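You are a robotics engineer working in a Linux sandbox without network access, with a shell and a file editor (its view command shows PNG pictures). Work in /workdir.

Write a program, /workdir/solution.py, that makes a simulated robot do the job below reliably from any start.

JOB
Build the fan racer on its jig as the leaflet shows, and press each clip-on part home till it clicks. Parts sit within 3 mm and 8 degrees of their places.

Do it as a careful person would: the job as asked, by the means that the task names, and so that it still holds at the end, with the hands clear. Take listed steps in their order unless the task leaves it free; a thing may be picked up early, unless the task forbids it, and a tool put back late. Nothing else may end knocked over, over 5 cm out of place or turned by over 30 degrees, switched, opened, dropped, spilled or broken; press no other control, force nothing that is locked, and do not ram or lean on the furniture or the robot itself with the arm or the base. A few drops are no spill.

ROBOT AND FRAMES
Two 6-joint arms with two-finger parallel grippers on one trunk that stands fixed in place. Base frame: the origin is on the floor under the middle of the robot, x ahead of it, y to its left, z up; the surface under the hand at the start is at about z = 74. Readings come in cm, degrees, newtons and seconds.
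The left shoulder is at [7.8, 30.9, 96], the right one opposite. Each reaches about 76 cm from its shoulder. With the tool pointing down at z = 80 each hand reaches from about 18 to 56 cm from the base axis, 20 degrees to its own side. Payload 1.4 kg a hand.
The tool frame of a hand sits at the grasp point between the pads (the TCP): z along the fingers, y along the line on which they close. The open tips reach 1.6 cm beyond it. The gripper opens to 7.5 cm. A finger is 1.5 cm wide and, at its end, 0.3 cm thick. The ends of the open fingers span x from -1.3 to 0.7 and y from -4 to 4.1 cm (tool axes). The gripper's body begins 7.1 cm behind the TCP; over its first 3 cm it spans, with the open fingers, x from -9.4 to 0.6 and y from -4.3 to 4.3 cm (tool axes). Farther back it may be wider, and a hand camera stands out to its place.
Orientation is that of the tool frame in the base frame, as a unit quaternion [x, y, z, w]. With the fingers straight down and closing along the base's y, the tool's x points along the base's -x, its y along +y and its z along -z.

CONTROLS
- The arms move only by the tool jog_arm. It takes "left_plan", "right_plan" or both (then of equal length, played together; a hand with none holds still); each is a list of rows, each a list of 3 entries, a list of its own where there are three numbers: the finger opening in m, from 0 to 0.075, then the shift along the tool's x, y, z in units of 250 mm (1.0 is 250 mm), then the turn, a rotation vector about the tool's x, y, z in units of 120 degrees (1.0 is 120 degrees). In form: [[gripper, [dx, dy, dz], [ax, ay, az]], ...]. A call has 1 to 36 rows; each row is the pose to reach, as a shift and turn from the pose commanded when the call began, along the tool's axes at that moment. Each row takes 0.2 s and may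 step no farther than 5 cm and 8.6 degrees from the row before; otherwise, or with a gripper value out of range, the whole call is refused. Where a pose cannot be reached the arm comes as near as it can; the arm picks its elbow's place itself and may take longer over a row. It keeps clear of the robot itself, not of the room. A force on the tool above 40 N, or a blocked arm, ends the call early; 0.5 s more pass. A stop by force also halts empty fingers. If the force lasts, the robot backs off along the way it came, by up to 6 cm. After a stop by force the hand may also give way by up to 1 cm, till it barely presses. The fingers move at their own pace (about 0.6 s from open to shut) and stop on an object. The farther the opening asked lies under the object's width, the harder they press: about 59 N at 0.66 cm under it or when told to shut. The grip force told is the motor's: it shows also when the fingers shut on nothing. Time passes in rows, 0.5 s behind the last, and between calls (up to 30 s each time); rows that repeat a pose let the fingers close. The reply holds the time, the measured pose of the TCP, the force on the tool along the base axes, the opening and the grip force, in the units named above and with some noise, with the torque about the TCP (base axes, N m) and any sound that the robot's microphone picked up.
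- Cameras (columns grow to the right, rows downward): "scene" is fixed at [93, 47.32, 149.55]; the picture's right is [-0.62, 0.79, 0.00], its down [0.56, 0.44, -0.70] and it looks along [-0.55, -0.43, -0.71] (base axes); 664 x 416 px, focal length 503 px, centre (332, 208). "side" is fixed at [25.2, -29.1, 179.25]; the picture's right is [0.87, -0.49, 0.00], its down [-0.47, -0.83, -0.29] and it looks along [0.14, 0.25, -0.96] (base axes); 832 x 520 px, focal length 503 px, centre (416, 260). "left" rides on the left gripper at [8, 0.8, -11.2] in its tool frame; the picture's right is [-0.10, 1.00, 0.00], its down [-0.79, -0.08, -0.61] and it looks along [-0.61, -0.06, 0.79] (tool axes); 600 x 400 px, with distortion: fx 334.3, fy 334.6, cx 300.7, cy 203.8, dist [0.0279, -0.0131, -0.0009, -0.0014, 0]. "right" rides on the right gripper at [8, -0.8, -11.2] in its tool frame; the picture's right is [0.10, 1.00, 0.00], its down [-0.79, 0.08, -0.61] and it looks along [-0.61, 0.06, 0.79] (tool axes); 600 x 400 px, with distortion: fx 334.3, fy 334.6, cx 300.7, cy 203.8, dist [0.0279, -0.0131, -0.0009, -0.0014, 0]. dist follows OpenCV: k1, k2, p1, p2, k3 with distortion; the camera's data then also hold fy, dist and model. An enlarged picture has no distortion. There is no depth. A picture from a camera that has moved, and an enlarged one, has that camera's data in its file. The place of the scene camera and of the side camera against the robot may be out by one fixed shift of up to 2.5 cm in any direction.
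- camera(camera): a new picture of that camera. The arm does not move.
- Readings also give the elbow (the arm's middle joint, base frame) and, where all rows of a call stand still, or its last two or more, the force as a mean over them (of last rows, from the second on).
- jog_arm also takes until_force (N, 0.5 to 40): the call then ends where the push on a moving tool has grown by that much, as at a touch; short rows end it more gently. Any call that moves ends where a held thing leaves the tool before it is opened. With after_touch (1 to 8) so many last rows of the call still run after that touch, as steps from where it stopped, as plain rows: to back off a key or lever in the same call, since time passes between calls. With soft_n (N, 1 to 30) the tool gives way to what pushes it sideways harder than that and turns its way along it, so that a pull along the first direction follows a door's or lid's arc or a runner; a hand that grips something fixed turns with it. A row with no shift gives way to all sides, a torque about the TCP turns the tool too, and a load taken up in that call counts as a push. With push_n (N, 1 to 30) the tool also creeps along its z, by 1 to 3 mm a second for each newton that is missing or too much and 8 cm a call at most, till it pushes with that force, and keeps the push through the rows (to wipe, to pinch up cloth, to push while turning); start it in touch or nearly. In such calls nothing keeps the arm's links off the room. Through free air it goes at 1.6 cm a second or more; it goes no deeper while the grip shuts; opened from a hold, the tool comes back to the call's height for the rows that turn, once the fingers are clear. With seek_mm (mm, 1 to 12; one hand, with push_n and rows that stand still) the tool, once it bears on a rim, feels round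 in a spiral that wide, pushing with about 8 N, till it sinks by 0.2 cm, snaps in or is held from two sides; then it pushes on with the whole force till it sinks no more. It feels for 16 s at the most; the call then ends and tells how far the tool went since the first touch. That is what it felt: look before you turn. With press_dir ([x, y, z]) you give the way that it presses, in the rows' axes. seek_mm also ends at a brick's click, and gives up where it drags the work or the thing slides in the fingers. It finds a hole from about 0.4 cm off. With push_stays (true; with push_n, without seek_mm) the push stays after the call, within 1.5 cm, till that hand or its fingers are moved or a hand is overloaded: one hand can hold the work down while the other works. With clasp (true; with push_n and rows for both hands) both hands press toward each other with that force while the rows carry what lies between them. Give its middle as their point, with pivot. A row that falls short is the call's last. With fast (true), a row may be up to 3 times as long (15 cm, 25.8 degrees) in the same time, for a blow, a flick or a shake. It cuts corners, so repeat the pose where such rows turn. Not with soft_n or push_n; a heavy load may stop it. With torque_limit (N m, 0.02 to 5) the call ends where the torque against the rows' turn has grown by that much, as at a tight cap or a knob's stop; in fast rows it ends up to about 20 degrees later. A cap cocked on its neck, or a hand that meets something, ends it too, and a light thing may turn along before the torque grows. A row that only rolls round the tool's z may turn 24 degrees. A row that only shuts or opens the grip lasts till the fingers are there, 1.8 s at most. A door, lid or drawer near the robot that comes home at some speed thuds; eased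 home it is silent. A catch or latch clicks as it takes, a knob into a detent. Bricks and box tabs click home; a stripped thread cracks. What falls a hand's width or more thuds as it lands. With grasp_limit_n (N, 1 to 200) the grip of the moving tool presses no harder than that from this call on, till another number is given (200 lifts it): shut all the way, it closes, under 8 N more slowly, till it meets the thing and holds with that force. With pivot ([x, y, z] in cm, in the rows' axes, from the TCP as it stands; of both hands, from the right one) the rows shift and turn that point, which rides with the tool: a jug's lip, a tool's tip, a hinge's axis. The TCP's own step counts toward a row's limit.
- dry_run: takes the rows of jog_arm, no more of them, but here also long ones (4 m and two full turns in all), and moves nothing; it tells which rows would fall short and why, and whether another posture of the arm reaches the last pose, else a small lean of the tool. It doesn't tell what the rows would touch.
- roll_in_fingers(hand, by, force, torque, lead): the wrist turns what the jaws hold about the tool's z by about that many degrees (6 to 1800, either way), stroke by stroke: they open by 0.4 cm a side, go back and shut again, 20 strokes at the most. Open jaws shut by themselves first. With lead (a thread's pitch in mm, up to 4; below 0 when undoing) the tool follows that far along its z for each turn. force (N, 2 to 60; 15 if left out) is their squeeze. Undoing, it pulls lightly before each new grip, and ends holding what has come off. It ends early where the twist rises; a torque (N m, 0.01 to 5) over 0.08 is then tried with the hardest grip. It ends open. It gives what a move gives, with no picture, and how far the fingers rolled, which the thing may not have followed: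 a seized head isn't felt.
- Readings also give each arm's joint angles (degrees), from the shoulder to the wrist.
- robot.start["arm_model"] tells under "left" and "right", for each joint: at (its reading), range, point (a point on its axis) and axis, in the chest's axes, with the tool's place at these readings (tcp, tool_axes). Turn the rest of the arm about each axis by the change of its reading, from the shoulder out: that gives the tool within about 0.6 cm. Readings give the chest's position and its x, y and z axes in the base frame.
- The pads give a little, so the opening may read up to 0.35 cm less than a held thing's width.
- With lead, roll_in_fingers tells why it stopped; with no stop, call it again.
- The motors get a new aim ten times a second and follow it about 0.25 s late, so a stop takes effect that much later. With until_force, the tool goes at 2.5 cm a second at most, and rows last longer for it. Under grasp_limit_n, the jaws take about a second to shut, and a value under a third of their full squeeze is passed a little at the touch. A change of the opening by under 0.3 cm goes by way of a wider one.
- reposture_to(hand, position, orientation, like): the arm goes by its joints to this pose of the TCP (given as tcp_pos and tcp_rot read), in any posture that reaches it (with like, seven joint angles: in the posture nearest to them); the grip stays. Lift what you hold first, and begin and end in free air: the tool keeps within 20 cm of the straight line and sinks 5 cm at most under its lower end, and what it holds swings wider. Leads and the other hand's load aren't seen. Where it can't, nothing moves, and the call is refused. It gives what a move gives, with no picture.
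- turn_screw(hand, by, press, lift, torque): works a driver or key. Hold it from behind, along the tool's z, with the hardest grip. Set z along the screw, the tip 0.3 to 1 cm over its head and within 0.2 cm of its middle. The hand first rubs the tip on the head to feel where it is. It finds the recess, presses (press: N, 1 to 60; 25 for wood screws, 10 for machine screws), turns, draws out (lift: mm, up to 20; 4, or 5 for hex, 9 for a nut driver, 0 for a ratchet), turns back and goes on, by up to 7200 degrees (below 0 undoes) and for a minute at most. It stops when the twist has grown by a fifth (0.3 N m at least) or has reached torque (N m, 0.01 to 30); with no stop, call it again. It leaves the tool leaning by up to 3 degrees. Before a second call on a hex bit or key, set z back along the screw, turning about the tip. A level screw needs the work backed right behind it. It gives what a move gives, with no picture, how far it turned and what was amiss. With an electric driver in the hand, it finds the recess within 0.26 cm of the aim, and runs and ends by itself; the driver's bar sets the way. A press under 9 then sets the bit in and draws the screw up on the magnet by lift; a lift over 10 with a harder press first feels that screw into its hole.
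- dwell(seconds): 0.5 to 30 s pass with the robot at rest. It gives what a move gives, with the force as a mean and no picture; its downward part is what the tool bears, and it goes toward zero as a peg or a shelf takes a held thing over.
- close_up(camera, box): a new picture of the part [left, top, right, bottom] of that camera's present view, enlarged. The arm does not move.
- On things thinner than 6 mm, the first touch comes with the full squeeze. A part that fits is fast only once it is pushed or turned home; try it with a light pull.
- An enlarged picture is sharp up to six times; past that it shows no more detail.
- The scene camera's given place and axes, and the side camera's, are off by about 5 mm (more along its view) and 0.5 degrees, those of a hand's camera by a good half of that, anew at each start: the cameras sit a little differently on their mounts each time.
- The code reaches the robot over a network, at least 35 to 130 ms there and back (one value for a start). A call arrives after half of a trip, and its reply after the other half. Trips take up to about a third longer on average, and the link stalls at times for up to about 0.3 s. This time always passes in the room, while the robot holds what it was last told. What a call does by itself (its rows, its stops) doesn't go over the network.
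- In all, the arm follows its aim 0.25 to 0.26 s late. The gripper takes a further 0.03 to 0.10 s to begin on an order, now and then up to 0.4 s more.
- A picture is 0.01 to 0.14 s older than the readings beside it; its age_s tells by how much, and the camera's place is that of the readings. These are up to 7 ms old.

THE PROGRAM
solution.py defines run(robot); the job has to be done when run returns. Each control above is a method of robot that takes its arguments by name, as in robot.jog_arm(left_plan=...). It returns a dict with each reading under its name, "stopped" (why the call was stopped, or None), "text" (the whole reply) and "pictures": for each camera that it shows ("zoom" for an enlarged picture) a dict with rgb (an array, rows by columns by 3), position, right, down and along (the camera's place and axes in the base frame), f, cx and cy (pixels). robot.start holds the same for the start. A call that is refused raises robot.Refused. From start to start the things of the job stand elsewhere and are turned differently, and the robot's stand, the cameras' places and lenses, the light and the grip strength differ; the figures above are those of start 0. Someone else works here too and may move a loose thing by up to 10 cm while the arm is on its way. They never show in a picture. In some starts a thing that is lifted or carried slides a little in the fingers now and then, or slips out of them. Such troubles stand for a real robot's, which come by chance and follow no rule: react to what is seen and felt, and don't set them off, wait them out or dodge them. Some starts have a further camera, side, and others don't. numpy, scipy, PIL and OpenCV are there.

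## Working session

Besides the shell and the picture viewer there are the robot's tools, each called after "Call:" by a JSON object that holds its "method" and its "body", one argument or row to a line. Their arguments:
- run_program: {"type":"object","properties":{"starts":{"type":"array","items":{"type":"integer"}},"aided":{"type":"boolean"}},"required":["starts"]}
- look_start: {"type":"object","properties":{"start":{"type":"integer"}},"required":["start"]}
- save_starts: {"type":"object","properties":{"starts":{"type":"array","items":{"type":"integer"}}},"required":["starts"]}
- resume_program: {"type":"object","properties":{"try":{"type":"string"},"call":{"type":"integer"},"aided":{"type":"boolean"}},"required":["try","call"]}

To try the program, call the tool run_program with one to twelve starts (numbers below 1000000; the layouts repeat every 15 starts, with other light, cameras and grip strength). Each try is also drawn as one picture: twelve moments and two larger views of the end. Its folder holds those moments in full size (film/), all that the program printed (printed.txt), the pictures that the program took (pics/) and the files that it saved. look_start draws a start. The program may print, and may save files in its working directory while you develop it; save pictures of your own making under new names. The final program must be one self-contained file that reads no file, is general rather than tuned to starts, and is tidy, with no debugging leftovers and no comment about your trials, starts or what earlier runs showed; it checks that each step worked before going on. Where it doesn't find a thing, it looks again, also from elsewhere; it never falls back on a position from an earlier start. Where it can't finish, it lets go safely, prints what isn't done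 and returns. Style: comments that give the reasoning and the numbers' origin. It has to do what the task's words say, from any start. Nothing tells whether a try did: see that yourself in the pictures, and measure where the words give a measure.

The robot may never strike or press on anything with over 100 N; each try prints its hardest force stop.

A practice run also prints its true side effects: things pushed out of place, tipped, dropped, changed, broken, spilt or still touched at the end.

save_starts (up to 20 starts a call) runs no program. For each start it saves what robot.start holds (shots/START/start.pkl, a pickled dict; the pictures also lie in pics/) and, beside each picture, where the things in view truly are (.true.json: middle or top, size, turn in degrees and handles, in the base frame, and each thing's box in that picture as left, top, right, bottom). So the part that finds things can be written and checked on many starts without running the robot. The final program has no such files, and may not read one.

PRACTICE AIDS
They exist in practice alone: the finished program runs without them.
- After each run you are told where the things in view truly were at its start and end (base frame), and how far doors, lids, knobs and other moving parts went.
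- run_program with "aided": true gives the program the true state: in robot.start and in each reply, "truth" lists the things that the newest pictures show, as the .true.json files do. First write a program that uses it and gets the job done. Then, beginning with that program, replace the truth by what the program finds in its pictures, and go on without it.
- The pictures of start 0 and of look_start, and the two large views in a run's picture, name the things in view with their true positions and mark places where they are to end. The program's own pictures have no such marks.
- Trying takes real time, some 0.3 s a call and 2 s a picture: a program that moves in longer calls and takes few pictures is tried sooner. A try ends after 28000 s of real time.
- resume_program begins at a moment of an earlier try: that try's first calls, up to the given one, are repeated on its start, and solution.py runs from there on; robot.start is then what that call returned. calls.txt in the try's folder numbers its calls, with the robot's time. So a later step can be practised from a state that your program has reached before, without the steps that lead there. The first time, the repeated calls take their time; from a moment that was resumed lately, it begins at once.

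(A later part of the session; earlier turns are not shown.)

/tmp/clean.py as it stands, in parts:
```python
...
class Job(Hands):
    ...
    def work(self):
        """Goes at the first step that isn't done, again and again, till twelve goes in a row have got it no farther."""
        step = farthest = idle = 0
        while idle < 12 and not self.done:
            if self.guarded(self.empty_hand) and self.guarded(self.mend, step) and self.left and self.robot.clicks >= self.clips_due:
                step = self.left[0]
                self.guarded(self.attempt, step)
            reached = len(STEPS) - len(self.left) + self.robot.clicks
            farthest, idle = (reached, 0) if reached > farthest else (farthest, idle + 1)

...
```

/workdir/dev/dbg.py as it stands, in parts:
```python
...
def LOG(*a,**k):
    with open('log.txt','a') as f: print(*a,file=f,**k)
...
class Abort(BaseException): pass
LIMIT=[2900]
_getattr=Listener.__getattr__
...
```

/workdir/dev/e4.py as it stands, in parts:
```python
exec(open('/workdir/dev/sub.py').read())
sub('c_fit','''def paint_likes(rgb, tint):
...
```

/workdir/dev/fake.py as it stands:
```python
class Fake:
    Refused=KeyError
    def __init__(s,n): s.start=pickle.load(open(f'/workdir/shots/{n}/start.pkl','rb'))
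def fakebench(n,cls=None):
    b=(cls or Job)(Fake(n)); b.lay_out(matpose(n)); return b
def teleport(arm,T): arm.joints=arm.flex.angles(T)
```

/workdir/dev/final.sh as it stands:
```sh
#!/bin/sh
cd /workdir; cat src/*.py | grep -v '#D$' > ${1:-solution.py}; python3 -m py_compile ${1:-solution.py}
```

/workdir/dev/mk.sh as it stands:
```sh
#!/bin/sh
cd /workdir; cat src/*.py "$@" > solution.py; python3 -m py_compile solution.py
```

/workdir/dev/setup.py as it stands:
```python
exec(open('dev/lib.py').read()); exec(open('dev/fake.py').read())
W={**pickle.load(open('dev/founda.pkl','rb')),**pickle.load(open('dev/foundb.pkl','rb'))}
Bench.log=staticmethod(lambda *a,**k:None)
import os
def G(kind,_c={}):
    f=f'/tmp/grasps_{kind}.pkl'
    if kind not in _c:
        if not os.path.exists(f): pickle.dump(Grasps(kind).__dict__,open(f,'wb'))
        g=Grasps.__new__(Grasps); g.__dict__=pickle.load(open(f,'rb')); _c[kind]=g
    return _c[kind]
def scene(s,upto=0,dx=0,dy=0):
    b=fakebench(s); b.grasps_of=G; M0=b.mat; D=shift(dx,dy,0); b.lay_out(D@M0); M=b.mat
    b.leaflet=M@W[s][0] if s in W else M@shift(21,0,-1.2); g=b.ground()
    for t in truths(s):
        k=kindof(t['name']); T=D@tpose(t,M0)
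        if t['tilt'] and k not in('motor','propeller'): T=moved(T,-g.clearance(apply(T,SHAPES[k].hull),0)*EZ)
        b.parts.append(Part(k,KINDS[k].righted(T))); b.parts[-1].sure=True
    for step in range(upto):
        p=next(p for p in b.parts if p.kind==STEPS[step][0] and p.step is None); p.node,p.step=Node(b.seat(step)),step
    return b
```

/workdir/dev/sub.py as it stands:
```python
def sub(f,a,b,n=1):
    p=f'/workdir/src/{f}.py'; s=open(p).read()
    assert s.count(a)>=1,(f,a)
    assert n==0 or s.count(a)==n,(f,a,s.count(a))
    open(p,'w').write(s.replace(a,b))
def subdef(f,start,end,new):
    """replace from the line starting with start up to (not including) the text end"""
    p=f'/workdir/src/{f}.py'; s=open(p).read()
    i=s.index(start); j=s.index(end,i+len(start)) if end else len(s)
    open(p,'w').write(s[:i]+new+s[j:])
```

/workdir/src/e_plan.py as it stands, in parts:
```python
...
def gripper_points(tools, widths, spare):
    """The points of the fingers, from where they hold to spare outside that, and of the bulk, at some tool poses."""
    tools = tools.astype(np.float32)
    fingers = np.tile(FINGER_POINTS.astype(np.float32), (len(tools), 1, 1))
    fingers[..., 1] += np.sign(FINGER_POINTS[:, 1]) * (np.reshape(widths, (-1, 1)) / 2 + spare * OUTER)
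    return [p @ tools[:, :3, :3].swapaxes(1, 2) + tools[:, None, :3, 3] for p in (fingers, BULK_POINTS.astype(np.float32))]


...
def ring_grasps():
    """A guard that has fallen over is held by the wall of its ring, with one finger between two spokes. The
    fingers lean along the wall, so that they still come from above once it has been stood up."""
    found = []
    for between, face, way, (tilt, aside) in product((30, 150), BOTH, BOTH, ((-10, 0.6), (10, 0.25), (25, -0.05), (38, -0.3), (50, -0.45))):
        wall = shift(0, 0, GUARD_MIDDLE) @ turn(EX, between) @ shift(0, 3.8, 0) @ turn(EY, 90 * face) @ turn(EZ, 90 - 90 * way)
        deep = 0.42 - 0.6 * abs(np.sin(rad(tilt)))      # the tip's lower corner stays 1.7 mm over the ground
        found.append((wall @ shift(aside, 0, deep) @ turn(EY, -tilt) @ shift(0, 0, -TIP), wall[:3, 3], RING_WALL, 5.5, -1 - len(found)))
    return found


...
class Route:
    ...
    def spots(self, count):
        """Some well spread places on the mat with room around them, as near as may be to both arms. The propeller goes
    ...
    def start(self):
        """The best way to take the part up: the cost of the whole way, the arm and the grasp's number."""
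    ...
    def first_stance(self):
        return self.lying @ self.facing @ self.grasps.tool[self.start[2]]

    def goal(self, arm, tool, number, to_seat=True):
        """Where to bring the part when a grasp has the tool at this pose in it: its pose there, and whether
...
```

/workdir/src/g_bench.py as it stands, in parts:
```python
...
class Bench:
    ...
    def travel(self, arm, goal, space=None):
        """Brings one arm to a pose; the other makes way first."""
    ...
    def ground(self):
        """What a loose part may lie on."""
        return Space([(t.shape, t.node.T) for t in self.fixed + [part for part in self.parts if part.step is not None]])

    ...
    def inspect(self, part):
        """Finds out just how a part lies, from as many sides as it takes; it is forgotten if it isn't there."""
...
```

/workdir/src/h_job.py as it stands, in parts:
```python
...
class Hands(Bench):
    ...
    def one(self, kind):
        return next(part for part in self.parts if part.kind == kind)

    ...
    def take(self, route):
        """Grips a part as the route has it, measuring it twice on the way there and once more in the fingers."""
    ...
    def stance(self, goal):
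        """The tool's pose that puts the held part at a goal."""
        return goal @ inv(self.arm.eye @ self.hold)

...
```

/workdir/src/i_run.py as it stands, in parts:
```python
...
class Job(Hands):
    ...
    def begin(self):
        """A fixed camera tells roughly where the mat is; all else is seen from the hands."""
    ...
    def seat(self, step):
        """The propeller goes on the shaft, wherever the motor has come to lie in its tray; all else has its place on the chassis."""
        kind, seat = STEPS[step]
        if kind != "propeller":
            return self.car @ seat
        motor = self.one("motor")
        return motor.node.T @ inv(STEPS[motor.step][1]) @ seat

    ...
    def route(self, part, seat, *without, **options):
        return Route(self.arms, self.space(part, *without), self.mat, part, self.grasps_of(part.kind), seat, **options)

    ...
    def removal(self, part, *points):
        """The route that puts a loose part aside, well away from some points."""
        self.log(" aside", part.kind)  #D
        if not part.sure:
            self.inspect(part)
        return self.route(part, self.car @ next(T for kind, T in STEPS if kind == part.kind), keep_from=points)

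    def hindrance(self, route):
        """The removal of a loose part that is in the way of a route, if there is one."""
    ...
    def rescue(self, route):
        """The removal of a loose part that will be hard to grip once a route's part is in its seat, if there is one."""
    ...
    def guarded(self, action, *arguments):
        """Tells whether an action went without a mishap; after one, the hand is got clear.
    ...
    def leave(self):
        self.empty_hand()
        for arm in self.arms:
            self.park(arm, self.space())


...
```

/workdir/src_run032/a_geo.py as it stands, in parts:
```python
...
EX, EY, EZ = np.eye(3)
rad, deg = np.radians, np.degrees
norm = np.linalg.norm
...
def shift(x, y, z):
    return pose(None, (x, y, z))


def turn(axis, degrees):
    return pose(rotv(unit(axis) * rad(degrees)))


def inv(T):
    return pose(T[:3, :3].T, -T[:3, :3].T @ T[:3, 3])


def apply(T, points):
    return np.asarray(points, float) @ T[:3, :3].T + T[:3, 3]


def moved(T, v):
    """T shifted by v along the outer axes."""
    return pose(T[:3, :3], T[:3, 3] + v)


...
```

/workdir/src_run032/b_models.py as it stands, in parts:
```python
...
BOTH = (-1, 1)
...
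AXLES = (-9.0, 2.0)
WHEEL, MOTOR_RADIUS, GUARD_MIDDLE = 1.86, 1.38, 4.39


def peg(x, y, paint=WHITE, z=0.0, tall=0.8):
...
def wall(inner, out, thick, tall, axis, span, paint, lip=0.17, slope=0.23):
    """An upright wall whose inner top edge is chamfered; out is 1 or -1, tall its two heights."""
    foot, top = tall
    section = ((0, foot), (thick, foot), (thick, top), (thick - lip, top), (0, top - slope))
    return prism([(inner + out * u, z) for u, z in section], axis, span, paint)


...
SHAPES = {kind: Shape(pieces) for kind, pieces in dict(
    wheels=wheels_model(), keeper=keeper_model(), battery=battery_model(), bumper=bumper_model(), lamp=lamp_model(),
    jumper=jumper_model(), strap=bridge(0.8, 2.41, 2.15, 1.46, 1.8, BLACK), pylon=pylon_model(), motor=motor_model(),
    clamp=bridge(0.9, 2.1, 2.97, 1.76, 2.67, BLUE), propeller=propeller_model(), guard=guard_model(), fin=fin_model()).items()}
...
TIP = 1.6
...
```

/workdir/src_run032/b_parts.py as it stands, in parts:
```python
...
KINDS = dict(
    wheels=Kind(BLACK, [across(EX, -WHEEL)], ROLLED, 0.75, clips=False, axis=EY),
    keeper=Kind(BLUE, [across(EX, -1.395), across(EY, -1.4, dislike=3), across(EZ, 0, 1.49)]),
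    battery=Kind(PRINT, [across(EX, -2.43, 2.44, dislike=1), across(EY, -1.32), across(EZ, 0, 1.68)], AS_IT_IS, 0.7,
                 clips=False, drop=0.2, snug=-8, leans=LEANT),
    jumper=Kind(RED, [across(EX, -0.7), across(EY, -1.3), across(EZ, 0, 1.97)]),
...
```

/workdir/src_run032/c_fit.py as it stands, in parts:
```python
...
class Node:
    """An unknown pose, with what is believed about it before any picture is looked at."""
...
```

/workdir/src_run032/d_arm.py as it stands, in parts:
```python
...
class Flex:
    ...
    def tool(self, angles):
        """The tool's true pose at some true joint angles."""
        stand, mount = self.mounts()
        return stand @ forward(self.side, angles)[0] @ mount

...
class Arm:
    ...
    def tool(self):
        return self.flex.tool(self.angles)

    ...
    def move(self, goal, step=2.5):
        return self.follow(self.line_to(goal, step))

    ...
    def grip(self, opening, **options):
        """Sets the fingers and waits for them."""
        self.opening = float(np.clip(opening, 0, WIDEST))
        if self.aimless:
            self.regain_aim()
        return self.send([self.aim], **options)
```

```bash
cd /workdir && cat > /tmp/ed.py <<'EOF'
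exec(open('/workdir/dev/sub.py').read())
sub('e_plan','''    for between, face, way, (tilt, aside) in product((30, 150), BOTH, BOTH, ((-10, 0.6), (10, 0.25), (25, -0.05), (38, -0.3), (50, -0.45))):''','''    for between, face, way, tilt in product((30, 150), BOTH, BOTH, (-25, -10, 10, 25, 38, 50)):''')
sub('e_plan','''        deep = 0.42 - 0.6 * abs(np.sin(rad(tilt)))      # the tip's lower corner stays 1.7 mm over the ground
        found.append((wall @ shift(aside, 0, deep) @ turn(EY, -tilt) @ shift(0, 0, -TIP), wall[:3, 3], RING_WALL, 5.5, -1 - len(found)))
''','''        # The finger's wedge stands midway between the spokes, and its lower corner 2 mm over the ground.
        tip = shift(0.42 - tilt / 48, 0, 0.39 - 0.6 * abs(np.sin(rad(tilt)))) @ turn(EY, -tilt)
        found.append((wall @ tip @ shift(0, 0, -TIP), wall[:3, 3], RING_WALL, 5.5 + (tilt < -20), -100 - len(found)))
''')
sub('b_models','''WHEEL, MOTOR_RADIUS, GUARD_MIDDLE = 1.86, 1.38, 4.39
''','''WHEEL, MOTOR_RADIUS, GUARD_MIDDLE = 1.86, 1.38, 4.39
RING_WALL = 0.34        # the guard's wall is 2.6 mm thick, and a flat pad spans 0.8 mm of its curve
''')
EOF
python3 /tmp/ed.py; rm -f /tmp/grasps_guard.pkl; cat > dev/t66.py <<'EOF'
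exec(open('dev/setup.py').read())
import time
# ring grasps against the guard itself
sh=SHAPES['guard']
for T,touch,w,wk,f in ring_grasps()[:12]+ring_grasps()[12:24:2]:
    out=[]
    for spare in (0.05,0.45):
        P=gripper_points(T[None],w+2*spare,0)[0][0]
        # distance to the pieces
        d=min(np.max(P@p.normals.T-np.max(p.ends.reshape(-1,3)@p.normals.T,0),1).min() for p in sh)
        out.append(round(float(d),2))
    print(T[:3,2].round(2),out,'tip x',P[:,0].min().round(2),P[:,0].max().round(2))
rng=np.random.default_rng(0)
for s in (11,5,3,4,8,0):
    for xy in ((-10,-15),(-8,6),(0,-22)):
        b=scene(s,15); p=b.one('guard')
        yaw=rng.uniform(0,360); face=rng.choice([-1,1])
        p.node=Node(b.mat@shift(*xy,0.59)@turn(EZ,yaw)@turn(EY,90*face)@shift(0,0,-4.39))
        t=time.time(); r=b.route(p,b.seat(15)); c,arm,k=r.start
        if not np.isfinite(c): print(s,xy,'NONE'); continue
        g=r.goal(arm,r.grasps.tool[k],k)
        print(s,xy,round(yaw),'%.1f'%c,arm.side,'w',r.grasps.width[k],'tilt %.0f'%deg(np.arccos(-r.first_stance[2,2])),g and (g[1],apply(inv(b.mat),g[0][:3,3]).round(),'up %.2f'%g[0][2,2],'tilt %.0f'%deg(np.arccos(-(g[0]@r.grasps.tool[k])[2,2]))),'%.1fs'%(time.time()-t),flush=True)
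EOF
cat > dev/t67.py <<'EOF'
exec(open('dev/setup.py').read())
for s in range(15):
    b=scene(s,13); p=b.one('propeller'); r=b.route(p,b.seat(13)); h=b.rescue(r) or b.hindrance(r)
    out=[s,'prop %.1f'%r.start[0]]
    for _ in range(2):
      if h:
        c,arm,k=h.start; g=np.isfinite(c) and h.goal(arm,h.grasps.tool[k],k,False)
        out+=[h.part.kind,'%.1f'%c,arm.side,g and apply(inv(b.mat),g[0][:3,3]).round()]
        if not g: break
        h.part.node=Node(g[0]); r=b.route(p,b.seat(13)); h=b.rescue(r) or b.hindrance(r); out+=['then %.1f'%r.start[0]]
    b.one('propeller').node,b.one('propeller').step=Node(b.seat(13)),13
    out+=['fin %.1f'%b.route(b.one('fin'),b.seat(14)).start[0]]
    b.one('fin').node,b.one('fin').step=Node(b.seat(14)),14
    r=b.route(b.one('guard'),b.seat(15)); out+=['guard %.1f'%r.start[0],r.direct,r.grasps.width[r.start[2]]]
    print(*out,flush=True)
EOF
(python3 dev/t66.py > /tmp/t66.txt 2>&1 &) ; sleep 8; timeout 280 python3 dev/t67.py; cat /tmp/t66.txt
```

```text
0 prop 23.1 guard 12.0 right [-8.  7.  0.] then 7.7 fin 5.1 guard 6.4 True 1.18
1 prop 69.9 guard 11.5 right [-7.  8.  0.] then 8.0 fin 3.3 guard 5.8 True 1.18
2 prop 22.5 guard 11.7 right [-7.  8.  0.] then 7.7 fin 7.3 guard 6.0 True 1.18
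3 prop 25.0 guard 13.2 right [-8.  7.  0.] then 8.0 fin 7.6 guard 7.1 True 1.18
4 prop 69.9 guard 11.2 right [-11.   4.   0.] then 7.7 fin 3.2 guard 5.8 True 1.18
5 prop 22.6 guard 12.8 right [-8.  7.  0.] then 7.9 fin 8.2 guard 6.8 True 1.18
6 prop 69.9 guard 11.3 right [-7. 10.  0.] then 7.7 fin 3.3 guard 5.8 True 1.18
7 prop 23.1 guard 12.0 right [-8.  7.  0.] then 7.7 fin 4.6 guard 6.4 True 1.18
8 prop 22.5 guard 11.7 right [-7.  8.  0.] then 7.7 fin 3.7 guard 6.0 True 1.18
9 prop 69.9 guard 11.5 right [-7.  8.  0.] then 7.7 fin 3.4 guard 5.8 True 1.18
10 prop 25.1 guard 12.8 right [-8.  7.  0.] then 14.7 fin 6.1 guard 6.8 True 1.18
11 prop 30.4 guard 12.2 right [-8. 13.  0.] then 11.2 fin 12.8 guard 6.6 True 1.18
12 prop 22.0 guard 12.1 right [-7.  8.  0.] then 8.8 fin 4.3 guard 6.4 True 1.18
13 prop 69.9 guard 11.5 right [-7.  8.  0.] then 7.7 fin 3.3 guard 5.8 True 1.18
14 prop 28.9 guard 11.6 right [-8.  7.  0.] then 7.8 fin 4.0 guard 6.2 True 1.18
[-0.91  0.21 -0.37] [-0.12, -0.02] tip x -0.38 6.1
[-0.98  0.09 -0.15] [-0.07, 0.21] tip x -0.39 6.32
[-0.98 -0.09  0.15] [0.04, 0.27] tip x -0.39 7.38
[-0.91 -0.21  0.37] [0.05, 0.25] tip x -0.39 8.68
[-0.79 -0.31  0.53] [0.05, 0.23] tip x -0.39 9.31
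[-0.64 -0.38  0.66] [0.02, 0.15] tip x -0.39 9.44
[-0.91 -0.21  0.37] [-0.12, -0.02] tip x -0.38 6.1
[-0.98 -0.09  0.15] [-0.07, 0.21] tip x -0.39 6.32
[-0.98  0.09 -0.15] [0.04, 0.27] tip x -0.39 7.38
[-0.91  0.21 -0.37] [0.05, 0.32] tip x -0.39 8.68
[-0.79  0.31 -0.53] [0.05, 0.23] tip x -0.39 9.31
[-0.64  0.38 -0.66] [0.02, 0.22] tip x -0.39 9.44
[ 0.91 -0.21  0.37] [-0.12, 0.11] tip x -6.1 0.38
[ 0.98  0.09 -0.15] [0.04, 0.31] tip x -7.38 0.39
[ 0.79  0.31 -0.53] [0.05, 0.34] tip x -9.31 0.39
[ 0.91  0.21 -0.37] [-0.12, 0.11] tip x -6.1 0.38
[ 0.98 -0.09  0.15] [0.04, 0.37] tip x -7.38 0.39
[ 0.79 -0.31  0.53] [0.05, 0.34] tip x -9.31 0.39
11 (-10, -15) 229 19.0 right w 0.34 tilt 38 (False, array([ -8., -11.,   0.]), 'up 1.00', 'tilt 58') 2.1s
11 (-8, 6) 15 17.9 right w 0.34 tilt 50 (True, array([  5., -10.,   1.]), 'up 1.00', 'tilt 48') 0.4s
11 (0, -22) 6 17.9 right w 0.34 tilt 50 (True, array([  5., -10.,   1.]), 'up 1.00', 'tilt 48') 0.4s
5 (-10, -15) 329 19.4 right w 0.34 tilt 38 (False, array([-8., -5.,  0.]), 'up 1.00', 'tilt 58') 0.5s
5 (-8, 6) 218 19.2 right w 0.34 tilt 38 (False, array([-8., -5.,  0.]), 'up 1.00', 'tilt 58') 0.5s
5 (0, -22) 196 19.2 right w 0.34 tilt 38 (False, array([-8., -5.,  0.]), 'up 1.00', 'tilt 58') 0.5s
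3 (-10, -15) 337 17.9 right w 0.34 tilt 50 (True, array([  5., -10.,   1.]), 'up 1.00', 'tilt 48') 0.5s
3 (-8, 6) 1 30.8 left w 0.34 tilt 10 (False, array([-8., 21.,  1.]), 'up 0.00', 'tilt 10') 0.4s
3 (0, -22) 309 30.4 right w 0.34 tilt 10 (False, array([ -8., -14.,   1.]), 'up 0.00', 'tilt 10') 0.4s
4 (-10, -15) 263 17.5 right w 0.34 tilt 38 (True, array([  5., -10.,   1.]), 'up 1.00', 'tilt 58') 0.5s
4 (-8, 6) 63 17.5 right w 0.34 tilt 38 (True, array([  5., -10.,   1.]), 'up 1.00', 'tilt 58') 0.5s
4 (0, -22) 195 18.4 right w 0.34 tilt 38 (False, array([ -6., -13.,   0.]), 'up 1.00', 'tilt 58') 0.5s
8 (-10, -15) 108 17.9 right w 0.34 tilt 38 (True, array([  5., -10.,   1.]), 'up 1.00', 'tilt 58') 0.5s
8 (-8, 6) 10 18.0 right w 0.34 tilt 38 (True, array([  5., -10.,   1.]), 'up 1.00', 'tilt 58') 0.5s
8 (0, -22) 45 17.9 right w 0.34 tilt 38 (True, array([  5., -10.,   1.]), 'up 1.00', 'tilt 58') 0.5s
0 (-10, -15) 233 18.9 right w 0.34 tilt 38 (False, array([-8.,  0.,  0.]), 'up 1.00', 'tilt 58') 0.5s
0 (-8, 6) 222 18.8 right w 0.34 tilt 38 (False, array([-8.,  0.,  0.]), 'up 1.00', 'tilt 58') 0.5s
0 (0, -22) 359 17.5 right w 0.34 tilt 38 (True, array([  5., -10.,   1.]), 'up 1.00', 'tilt 58') 0.5s
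```

```bash
cd /workdir && cat > /tmp/ed.py <<'EOF'
exec(open('/workdir/dev/sub.py').read())
sub('e_plan','(-25, -10, 10, 25, 38, 50)):','(-5, 10, 25, 38, 50)):')
sub('e_plan','RING_WALL, 5.5 + (tilt < -20), -100','RING_WALL, 8, -100')
EOF
python3 /tmp/ed.py; rm -f /tmp/grasps_guard.pkl; cat > dev/t68.py <<'EOF'
exec(open('dev/setup.py').read())
for s in range(15):
    out=[s]
    for kind,step in (('battery',4),('motor',11)):
        b=scene(s,step); p=b.one(kind); K=KINDS[kind]; snug=K.snug
        for K.snug in (0,snug):
            r=b.route(p,b.seat(step)); c,arm,k=r.start
            g=r.goal(arm,r.grasps.tool[k],k) if np.isfinite(c) else None
            tip=apply(inv(b.seat(step))@g[0]@r.grasps.tool[k],TIP*EZ).round(1) if g and g[1] else ''
            out+=[kind[0],'%.1f'%c,'seat %.1f'%min(v.min() for v in r.seating.values()),tip,'|']
    print(*out,flush=True)
EOF
python3 dev/t68.py
cat > dev/x12.py <<'EOF'

def run(robot):
    if robot.start['time']>1:
        print({k:v for k,v in robot.start.items() if 'width' in k or 'force' in k}); return
    job=Job(robot); job.begin(); p=job.one('guard'); job.inspect(p)
    r=job.removal(p,job.mat[:3,3]+(0,40,0)); job.take(r); arm=job.arm; arm.move(moved(arm.tool,4*EZ))
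    T=p.node.T.copy(); 
    spot=min(r.spots(6),key=lambda x:norm(x-apply(job.mat,(-7,-10,0))))
    sign=1 if robot.start['left_tcp_pos'][0]*100%2<1 else -1
    T[:3,3]=spot+0.5*EZ; goal=T@turn(EY,22*sign)
    job.travel(arm,job.stance(moved(goal,3*EZ))); arm.move(job.stance(goal),1.0); job.held=None; arm.grip(7.0); arm.move(moved(arm.tool,8*EZ))
    p.node=Node(T@turn(EY,90*sign)); p.sure=False
    for _ in range(7):
        LOG('GO t=',arm.reply['time'])
        job.guarded(job.empty_hand); job.guarded(job.attempt,15)
        if 15 not in job.left: break
    job.guarded(job.mend,15); job.leave(); LOG('END',job.robot.clicks)
EOF
dev/mk.sh dev/dbg.py dev/x12.py
```

```text
0 b 8.2 seat 4.3 [ 1.6 -0.   1.1] | b 8.4 seat 4.7 [-0.9 -0.   1.1] | m 13.9 seat 5.9 [-0.3  1.4  0. ] | m 13.9 seat 5.9 [-0.3  1.4  0. ] |
1 b 11.1 seat 3.3  | b 12.6 seat 3.8  | m 9.8 seat 4.9 [-0.4  0.  -0.2] | m 9.8 seat 4.9 [-0.4  0.  -0.2] |
2 b 6.3 seat 3.1 [-0.9 -0.   0.6] | b 8.2 seat 3.8 [-0.4 -0.   1.1] | m 10.3 seat 5.5 [ 1.1  0.  -0.2] | m 10.3 seat 5.5 [ 1.1  0.  -0.2] |
3 b 20.9 seat 10.7  | b 21.8 seat 11.6  | m 15.0 seat 7.9 [-0.3  1.6  0. ] | m 15.0 seat 7.9 [-0.3  1.6  0. ] |
4 b 5.3 seat 3.1 [-1.4 -0.   0.6] | b 6.0 seat 3.6 [ 0.6 -0.   1.1] | m 9.0 seat 4.7 [ 0.1  0.  -0.2] | m 9.0 seat 4.7 [ 0.1  0.  -0.2] |
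5 b 6.5 seat 3.3 [-0.4 -0.   1.1] | b 6.5 seat 3.7 [-0.4 -0.   1.1] | m 14.7 seat 7.1 [-0.3  1.6  0. ] | m 14.7 seat 7.1 [-0.3  1.6  0. ] |
6 b 7.3 seat 3.1 [ 0.6 -0.   1.1] | b 7.6 seat 3.6 [-1.4 -0.   1.1] | m 9.0 seat 4.7 [ 0.1  0.  -0.2] | m 9.0 seat 4.7 [ 0.1  0.  -0.2] |
7 b 6.5 seat 4.3 [ 1.6 -0.   1.1] | b 6.9 seat 4.7 [ 0.1 -0.   1.1] | m 13.9 seat 5.9 [-0.3  1.4  0. ] | m 13.9 seat 5.9 [-0.3  1.4  0. ] |
8 b 5.2 seat 3.1 [-0.9 -0.   0.6] | b 6.4 seat 3.8 [-1.3 -0.   1.1] | m 9.3 seat 5.5 [-0.5  0.  -0.2] | m 9.3 seat 5.5 [-0.5  0.  -0.2] |
9 b 5.4 seat 3.3 [-0.9 -0.   0.6] | b 7.1 seat 3.8 [ 0.6 -0.   1.1] | m 9.8 seat 4.9 [-0.4  0.  -0.2] | m 9.8 seat 4.9 [-0.4  0.  -0.2] |
10 b 14.8 seat 3.3  | b 15.6 seat 3.7  | m 14.7 seat 7.1 [-0.3  1.6  0. ] | m 14.7 seat 7.1 [-0.3  1.6  0. ] |
11 b 20.3 seat 10.5  | b 20.6 seat 10.8  | m 14.8 seat 7.3 [-0.3  1.6  0. ] | m 14.8 seat 7.3 [-0.3  1.6  0. ] |
12 b 9.2 seat 3.0 [ 1.1 -0.   1.1] | b 9.2 seat 3.3 [ 1.1 -0.   1.1] | m 11.4 seat 6.9 [-0.4  0.  -0.2] | m 11.4 seat 6.9 [-0.4  0.  -0.2] |
13 b 5.4 seat 3.3 [-0.9 -0.   0.6] | b 7.1 seat 3.8 [-0.4 -0.   1.1] | m 9.8 seat 4.9 [-0.4  0.  -0.2] | m 9.8 seat 4.9 [-0.4  0.  -0.2] |
14 b 9.2 seat 5.0 [-0.9 -0.   0.6] | b 10.0 seat 5.5 [-0.4 -0.   1.1] | m 13.7 seat 5.4 [-0.3  1.4  0. ] | m 13.7 seat 5.4 [-0.3  1.4  0. ] |
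```

Call:
{"method": "run_program", "body": {
  "starts": [71,62],
  "aided": true
}}

```text
start 71: the program ran to its end; ended at 335 s after 233 calls; force stops 0; side effects: none; picture: runs/033_start71/film.png
truly, at the start (base frame, cm): racer wheel set middle [69.2, 26.7, 76.6], turned 134.0 degrees; racer wheel set middle [49.8, 10.8, 77.1], turned 173.0 degrees; racer battery middle [46.9, 26.0, 76.0], turned 90.0 degrees; racer motor middle [65.5, -40.8, 76.6], turned -180.0 degrees; axle keeper middle [70.1, 7.0, 75.9], turned 174.0 degrees; axle keeper middle [40.9, 10.9, 75.9], turned 81.0 degrees; bumper middle [56.3, 25.9, 76.2], turned -128.0 degrees; marker lamp middle [54.1, -8.7, 76.1], turned 165.0 degrees; marker lamp middle [66.5, 8.1, 76.1], turned -79.0 degrees; battery strap middle [43.3, -11.9, 76.3], turned 176.0 degrees; power jumper middle [43.9, 0.4, 76.2], turned 3.0 degrees; motor pylon middle [40.9, -44.9, 77.2], turned 141.0 degrees; motor clamp middle [39.4, -21.9, 76.1], turned 51.0 degrees; pink propeller middle [56.2, -40.0, 76.7], turned -90.0 degrees; fan guard middle [55.0, -32.0, 79.4], turned -90.0 degrees; tail fin middle [49.0, -6.6, 78.9], turned 100.0 degrees
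truly, at the end (base frame, cm): racer wheel set middle [69.2, 26.7, 76.6], turned 134.0 degrees; racer wheel set middle [49.8, 10.8, 77.1], turned 173.0 degrees; racer battery middle [46.9, 26.0, 76.0], turned 90.0 degrees; racer motor middle [65.5, -40.8, 76.6], turned -180.0 degrees; axle keeper middle [70.1, 7.0, 75.9], turned 174.0 degrees; axle keeper middle [40.9, 10.9, 75.9], turned 81.0 degrees; bumper middle [56.3, 25.9, 76.2], turned -128.0 degrees; marker lamp middle [54.1, -8.7, 76.1], turned 165.0 degrees; marker lamp middle [66.5, 8.1, 76.1], turned -79.0 degrees; battery strap middle [43.3, -11.9, 76.3], turned 176.0 degrees; power jumper middle [43.9, 0.4, 76.2], turned 3.0 degrees; motor pylon middle [40.9, -44.9, 77.2], turned 141.0 degrees; motor clamp middle [39.4, -21.9, 76.1], turned 52.0 degrees; pink propeller middle [56.2, -40.0, 76.7], turned -90.0 degrees; fan guard middle [60.0, -20.0, 80.8], turned -90.0 degrees; tail fin middle [49.0, -6.6, 78.9], turned 100.0 degrees

start 62: the program ran to its end; ended at 377 s after 266 calls; force stops 0; side effects: none; picture: runs/033_start62/film.png
truly, at the start (base frame, cm): racer wheel set middle [38.0, 40.0, 76.6], turned 179.0 degrees; racer wheel set middle [53.2, 38.2, 76.6], turned 127.0 degrees; racer battery middle [31.7, -19.3, 76.0], turned -121.0 degrees; racer motor middle [55.5, -30.8, 76.6], turned -180.0 degrees; axle keeper middle [38.8, 30.0, 75.9], turned -76.0 degrees; axle keeper middle [43.8, 32.2, 75.9], turned 29.0 degrees; bumper middle [27.5, 15.9, 75.0], turned -10.0 degrees; marker lamp middle [44.3, 37.9, 74.9], turned -167.0 degrees; marker lamp middle [31.1, 8.9, 76.1], turned -170.0 degrees; battery strap middle [43.1, 5.4, 76.3], turned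 155.0 degrees; power jumper middle [57.8, -4.3, 76.2], turned 67.0 degrees; motor pylon middle [58.9, 3.6, 77.2], turned 97.0 degrees; motor clamp middle [32.4, -1.4, 76.7], turned 43.0 degrees; pink propeller middle [46.2, -30.0, 76.7], turned -90.0 degrees; fan guard middle [45.0, -22.0, 79.4], turned -90.0 degrees; tail fin middle [60.1, -34.3, 78.9], turned -92.0 degrees
truly, at the end (base frame, cm): racer wheel set middle [38.0, 40.0, 76.6], turned 179.0 degrees; racer wheel set middle [53.2, 38.2, 76.6], turned 127.0 degrees; racer battery middle [31.7, -19.3, 76.0], turned -121.0 degrees; racer motor middle [55.5, -30.8, 76.6], turned -180.0 degrees; axle keeper middle [38.8, 30.0, 75.9], turned -76.0 degrees; axle keeper middle [43.8, 32.2, 75.9], turned 29.0 degrees; bumper middle [27.5, 15.9, 75.0], turned -10.0 degrees; marker lamp middle [44.3, 37.9, 74.9], turned -167.0 degrees; marker lamp middle [31.1, 8.9, 76.1], turned -170.0 degrees; battery strap middle [43.1, 5.4, 76.3], turned 155.0 degrees; power jumper middle [57.8, -4.3, 76.2], turned 67.0 degrees; motor pylon middle [58.9, 3.6, 77.2], turned 97.0 degrees; motor clamp middle [32.4, -1.4, 76.7], turned 43.0 degrees; pink propeller middle [46.2, -30.0, 76.7], turned -90.0 degrees; fan guard middle [50.0, -10.0, 80.8], turned -91.0 degrees; tail fin middle [60.1, -34.3, 78.9], turned -92.0 degrees
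```

```bash
cd /workdir; for s in 71 62; do tail -n +6 runs/033_start$s/log.txt | cut -c1-260; echo; done; grep -n "Trouble\|trouble" src/i_run.py | head -20
```

```text
   (astray 0.53) [23. 47. 52. 69.  1. 36.] [ 0.3  0.5 -1.   0.6 -0.3 -0.6]
survey 100: 18 views  missing []
 inspect guard 2 views sup 0.65 margin 0.24 at [ -0.5 -22.    4.2] tilt 0 24
 aside guard
 take right cost 12.0 w 1.18/3.5 weak 1.4 tilt 18 [0.67 0.08 1] [0.74 0.08 0] g1.18/12 g1.1/58 off 0.10 sup 0.54 in hand -1.0,0.6,1.1° 0.01,0.21,0.10 27
GO t= 193.9
 inspect guard 2 views sup 0.38 margin 0.13 at [ -6.2 -14.7   0.6] tilt 90 29
 take right cost 21.5 w 0.34/1.2 weak 8.0 tilt 38 [0.33 0.04 0] [0.36 0.05 0] g0.26/10 g0.26/11 off 0.10 sup 0.29 in hand -0.3,0.1,-0.9° -0.10,-0.01,0.03 32
 (noslid 0.57>0.58 0.28 3) h0.57 open +0.48 jump -0.04,-0.03,-0.01 set down at [ -8. -17.   0.] tilt 0 sup 0.61 -0.0,-0.0,-0.2° -0.06,-0.06,-0.01 34
GO t= 234.0
 take right cost 6.2 w 1.18/3.5 weak 1.6 tilt 30 [0.65 0.12 0] [0.73 0.11 0] g1.18/12 g1.13/59 off 0.12 sup 0.70 in hand -1.6,0.6,0.0° 0.04,-0.10,0.16 37
 h0.75  in [0. 0.] h0.72 h0.68 (-0.13,0.09) (noslid 0.65>0.69 0.27 1) h0.65 (0.08,-0.14) h0.61 (-0.05,0.11) h0.60 (-0.01,0.05) F0:-0.09,0.51,0.89 F3:-0.09,0.47,0.94 F6:-0.12,0.41,0.99 miss 43
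  in [0. 0.] h0.68 h0.66 (-0.01,0.09) <snap jog_arm t=327.4> F0:-0.04,0.11,0.12 HOME 45
 open +1.20 jump 0.36,-0.05,0.23 end 0.68 accept 0.64 3.1 3.1,0.2,0.5° 0.07,-0.43,0.47 46
 TRUE | guar 9.02,0.98,4.20 t0 y-90.0
END 1

survey 100: 16 views  missing []
 inspect guard 2 views sup 0.58 margin 0.23 at [ -0.5 -22.    4.2] tilt 0 22
 aside guard
 take right cost 11.3 w 1.18/3.5 weak 1.3 tilt 6 [0.84 0.03 0] [0.77 0.04 0] g1.15/24 g1.12/60 off 0.10 sup 0.70 in hand -1.0,-0.1,-0.3° 0.03,0.01,-0.03 25
   (astray 0.77) [ 38.  65.  37.  86. -20.  37.] [-0.1  1.4 -1.9  1.2 -0.4  0.1]
GO t= 171.2
 inspect guard 2 views sup 0.35 margin 0.05 at [-6.1 -3.3  0.6] tilt 90 27
 take left cost 21.9 w 0.34/1.2 weak 8.0 tilt 38 [0.37 0.04 0] [0.38 0.03 0] g0.19/13 g0.19/13 off 0.18 sup 0.36 in hand -3.3,-0.4,-0.1° 0.18,0.11,-0.04 30
 (noslid 0.46>0.48 0.23 4) h0.46 open +0.48 jump -0.03,0.17,-0.00 set down at [-6. -1.  0.] tilt 0 sup 0.06 -0.5,0.0,1.4° -0.01,-0.07,-0.01 32
GO t= 187.9
 inspect guard 2 views sup 0.65 margin 0.25 at [-7.1 -2.1  3.9] tilt 68 34
 take left cost 12.3 w 1.18/3.5 weak 1.3 tilt 26 [0.73 0.29 3] [0.71 0.22 2] g1.15/24 g1.12/60 off 0.12 sup 0.73 in hand -0.7,0.1,-0.8° 0.00,0.06,0.02 37
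 h0.68 open +1.21 jump -0.03,-0.09,-0.01 set down at [-9.  6.  0.] tilt 0 sup 0.54 0.1,-0.0,-0.3° -0.32,-0.03,-0.00 39
GO t= 187.9
 take right cost 5.8 w 1.18/3.5 weak 1.9 tilt 24   (astray 0.55) [35.  1. 96. 73.  1.  7.] [ 0.4 -0.1 -0.2  0.3  0.3  0.5]
 [0.83 0.06 0] [0.72 0.03 0] g1.18/10 g1.09/57 off 0.14 sup 0.53 in hand -0.7,0.4,0.4° 0.00,0.31,0.09 42
   (astray 0.64) [ 26.  37.  77.  44. -10.  23.] [-0.4  1.1 -2.   0.4  0.1 -0. ]
 h0.79  in [0. 0.] h0.72 <regain> h0.69 (-0.01,0.04) F0:-0.03,0.13,0.95 F3:-0.03,0.11,1.03 F6:-0.02,0.05,1.06 miss 45
  in [ 0.   -0.05] (noslid 0.70>0.71 0.22 1) h0.70 h0.68 (-0.03,-0.17) h0.70 (0.03,0.18) (noslid 0.69>0.68 0.24 1) h0.69 (-0.05,0.02) <snap jog_arm t=368.5> F0:-0.03,-0.14,0.18 HOME 49
 open +1.23 jump -0.00,-0.00,-0.02 end 0.82 accept 0.16 1.7 1.6,-0.1,-0.5° 0.03,-0.09,0.13 50
 TRUE | guar 7.52,-0.02,4.20 t0 y-91.0
END 1

9:        self.taken_by = self.taken_from = self.trouble = None
47:            raise Trouble(f"no {kind} is to be found")
63:            raise Trouble(f"the {part.kind} can't be gripped where it lies")
122:        raise Trouble(f"the {part.kind} keeps sliding in the fingers")
220:        except (Trouble, ValueError, self.robot.refused) as trouble:
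221:            self.log(" TROUBLE", trouble, self.shots, traceback.format_exc() * (type(trouble) is not Trouble))  #D
222:            self.trouble = trouble
262:    print(f"{job.robot.clicks} of {job.clips_due} fitted clips are home. The last mishap: {job.trouble}")
```

```bash
cd /workdir && for d in runs/032_start* runs/033_start* runs/031_start*; do a=$(stat -c %Y $d/w001_0.jpg); b=$(stat -c %Y $d/log.txt); c=$(stat -c %Y $d/solution.py); e=$(stat -c %Y $d/film.png); echo "$d sol $(date -u -d @$c +%T) first $(date -u -d @$a +%T) last $(date -u -d @$b +%T) film $(date -u -d @$e +%T) $(tail -1 $d/calls.txt)"; done; nproc; uptime
```

```text
runs/032_start62 sol 02:51:18 first 02:51:30 last 03:39:32 film 00:00:00 1173 1531.9 s jog_arm
runs/032_start63 sol 02:51:19 first 02:51:38 last 03:58:42 film 00:00:00 1710 2225.4 s jog_arm
runs/032_start64 sol 02:52:49 first 02:52:56 last 03:39:48 film 00:00:00 1252 1569.7 s jog_arm
runs/032_start65 sol 02:51:18 first 02:51:27 last 03:42:16 film 00:00:00 1273 1675.3 s jog_arm
runs/032_start66 sol 02:52:01 first 02:52:16 last 03:36:53 film 00:00:00 1225 1526.8 s jog_arm
runs/032_start67 sol 02:52:01 first 02:52:11 last 04:06:21 film 00:00:00 1960 2457.5 s jog_arm
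runs/032_start68 sol 02:52:02 first 02:52:16 last 04:48:07 film 00:00:00 2402 2903.8 s jog_arm
runs/032_start69 sol 02:51:17 first 02:51:31 last 03:35:50 film 00:00:00 1145 1447.0 s jog_arm
runs/032_start70 sol 02:52:00 first 02:52:15 last 03:58:32 film 00:00:00 1677 2138.2 s jog_arm
runs/032_start71 sol 02:52:46 first 02:52:58 last 03:55:03 film 00:00:00 1634 2237.6 s jog_arm
runs/033_start62 sol 05:01:17 first 05:01:29 last 05:12:45 film 00:00:00 266 376.9 s jog_arm
runs/033_start71 sol 05:01:18 first 05:01:29 last 05:11:22 film 00:00:00 233 335.2 s jog_arm
runs/031_start0 sol 02:03:16 first 02:03:25 last 02:22:58 film 00:00:00 524 772.6 s jog_arm
runs/031_start1 sol 02:02:37 first 02:02:50 last 02:32:37 film 00:00:00 910 1100.2 s jog_arm
runs/031_start10 sol 02:02:37 first 02:02:51 last 02:18:47 film 00:00:00 420 587.1 s jog_arm
runs/031_start11 sol 02:03:19 first 02:03:27 last 02:40:41 film 00:00:00 849 1101.0 s jog_arm
runs/031_start12 sol 02:02:37 first 02:02:50 last 02:30:51 film 00:00:00 745 1100.8 s dwell
runs/031_start14 sol 02:03:17 first 02:03:24 last 02:23:13 film 00:00:00 552 949.6 s jog_arm
runs/031_start2 sol 02:03:18 first 02:03:30 last 02:21:27 film 00:00:00 516 711.3 s jog_arm
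runs/031_start4 sol 02:02:37 first 02:02:47 last 02:25:26 film 00:00:00 686 831.6 s jog_arm
2
 05:13:37 up 20:28,  0 users,  load average: 0.06, 0.08, 0.08
```

```bash
cd /workdir && cat > /tmp/ed.py <<'EOF'
exec(open('/workdir/dev/sub.py').read())
sub('i_run','''        """Goes at the first step that isn't done, again and again, till twelve goes in a row have got it no farther."""
        step = farthest = idle = 0
        while idle < 12 and not self.done:
''','''        """Goes at the first step that isn't done, again and again, till twelve goes in a row have got it no farther
        or two hours have passed."""
        step = farthest = idle = 0
        while idle < 12 and not self.done and self.robot.latest["time"] < 7200:
''')
EOF
python3 /tmp/ed.py; ls runs/033_start71/pics/*zoom.png | wc -l; grep -c close_up runs/033_start71/calls.txt; ls runs/033_start71/pics | grep zoom.png | head -4; grep close_up runs/033_start71/calls.txt | head -4; ls runs/032_start68/pics/*zoom.png | wc -l; grep -c close_up runs/032_start68/calls.txt; df -h /workdir | tail -1
cat >> dev/dbg.py <<'EOF'
# ---- record
class Recorder:
    def __init__(s,robot):
        s.robot,s.start,s.Refused=robot,robot.start,robot.Refused
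        s.put(dict(robot.start))
    def put(s,x):
        with open('rec.pkl','ab') as f: pickle.dump(x,f)
    def __getattr__(s,control):
        def call(**a):
            try: r=getattr(s.robot,control)(**a)
            except s.Refused:
                s.put((control,a,None)); raise
            try:
                k=dict(r); k['pictures']={n:{**p,'rgb':int(p['rgb'].sum())} for n,p in (r.get('pictures') or {}).items()}
                s.put((control,a,k))
            except Exception: pass
            return r
        return call
_run3=run
def run(robot):
    try: robot=Recorder(robot)
    except Exception: LOG(traceback.format_exc())
    _run3(robot)
EOF
sed -i 's/^LIMIT=\[2900\]/LIMIT=[3100]/' dev/dbg.py; dev/final.sh /tmp/clean.py && python3 dev/lint.py /tmp/clean.py; dev/mk.sh dev/dbg.py; rm -rf src_run034; cp -r src src_run034; diff -r src_run032 src | grep '^[<>]' | cut -c1-190
```

```text
70
70
007_zoom.png
011_zoom.png
022_zoom.png
026_zoom.png
6 8.2 s close_up
9 12.3 s close_up
18 26.7 s close_up
21 31.0 s close_up
681
681
/dev/vda        252G   14G   68G  17% /
attrs never read set()
unused def run
undefined {'trouble'} []
lines 2803 longest 148
> RING_WALL = 0.34        # the guard's wall is 2.6 mm thick, and a flat pad spans 0.8 mm of its curve
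> def ring_grasps():
>     """A guard that has fallen over is held by the wall of its ring, with one finger between two spokes. The
>     fingers lean along the wall, so that they still come from above once it has been stood up."""
>     found = []
>     for between, face, way, tilt in product((30, 150), BOTH, BOTH, (-5, 10, 25, 38, 50)):
>         wall = shift(0, 0, GUARD_MIDDLE) @ turn(EX, between) @ shift(0, 3.8, 0) @ turn(EY, 90 * face) @ turn(EZ, 90 - 90 * way)
>         # The finger's wedge stands midway between the spokes, and its lower corner 2 mm over the ground.
>         tip = shift(0.42 - tilt / 48, 0, 0.39 - 0.6 * abs(np.sin(rad(tilt)))) @ turn(EY, -tilt)
>         found.append((wall @ tip @ shift(0, 0, -TIP), wall[:3, 3], RING_WALL, 8, -100 - len(found)))
>     return found
> 
> 
<         found = [grasp for pinch in KINDS[kind].pinches for grasp in pinch_grasps(FELT_SHAPES[kind], *pinch)] or propeller_grasps()
>         found = [grasp for pinch in KINDS[kind].pinches for grasp in pinch_grasps(FELT_SHAPES[kind], *pinch)]
>         found += dict(propeller=propeller_grasps, guard=ring_grasps).get(kind, list)()
>         if kind.snug:       # the fingers go along with it, and mustn't end wedged beside a peg
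>             snug = stops @ shift(0.05 * kind.snug, 0, 0)
>             costs = np.maximum(costs, np.minimum(stances(arm, self.space, snug, kind.spins, tools, widths, self.PUTTING_SPARE, 3 * EZ)[0], 30))
<         for point in self.keep_from:
<             merit[norm(places - point, axis=1) < 13] = -np.inf
>         for point in self.keep_from:        # a tall part has to be out of reach of the hand's camera and wrist as well
>             merit[norm(places - point, axis=1) < max(13, 11.5 + self.part.shape.hull[:, 2].max())] = -np.inf
<     def __init__(self, search, views, others):
<         self.search, self.views, self.others = search, views, others
>     def __init__(self, search, views, others, misfits):
>         self.search, self.views, self.others, self.misfits = search, views, others, misfits
<         its colours count too, and so does standing upright."""
>         its colours count too, and so does standing upright; less so if it has failed to fit its seat."""
<             t.score = (t.support - 0.15) * t.weight / weight + 0.5 * t.merit / area + 0.08 * upright
>             t.score = (t.support - 0.15) * t.weight / weight + 0.5 * t.merit / area + 0.08 * upright / (1 + 2 * self.misfits)
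<         self.kind, self.step, self.detours = kind, None, 0
>         self.kind, self.step, self.detours, self.misfits = kind, None, 0, 0
<             verdict = Verdict(search, close, [Thing(t.shape, t.node.T, 0) for t in self.things if t is not part])
>             verdict = Verdict(search, close, [Thing(t.shape, t.node.T, 0) for t in self.things if t is not part], part.misfits)
>         if part.kind == "guard" and width < 2 * RING_WALL:      # one finger stands between its two outer rings
>             room = min(room, 0.7)
>         due = max(self.clips_due, self.robot.clicks + 1)
<                 if self.robot.clicks >= self.clips_due or arm.reply["stopped"] or apart(arm.tool, tool)[0] > 0.7:
>                 if self.robot.clicks >= due or arm.reply["stopped"] or apart(arm.tool, tool)[0] > 0.7:
<         return self.removal(other, *ends, apply(free.first_stance, BULK_POINTS.mean(0) * (1, 1, 0.7)))
>         removal = self.removal(other, *ends, apply(free.first_stance, BULK_POINTS.mean(0) * (1, 1, 0.7)))
>         return removal if np.isfinite(removal.start[0]) or not np.isfinite(route.start[0]) else None
<             step, part.doubted = None, True
>             step, part.doubted, part.misfits = None, True, part.misfits + 1
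>             host = KINDS[kind].host
>             if support < 0.2 and part.clipped and host and self.robot.clicks == self.clips_due:
>                 self.prod(self.one(host), (3, 6))       # the pop that followed its click may have left its host askew
<         """Goes at the first step that isn't done, again and again, till twelve goes in a row have got it no farther."""
>         """Goes at the first step that isn't done, again and again, till twelve goes in a row have got it no farther
>         or two hours have passed."""
<         while idle < 12 and not self.done:
>         while idle < 12 and not self.done and self.robot.latest["time"] < 7200:
```

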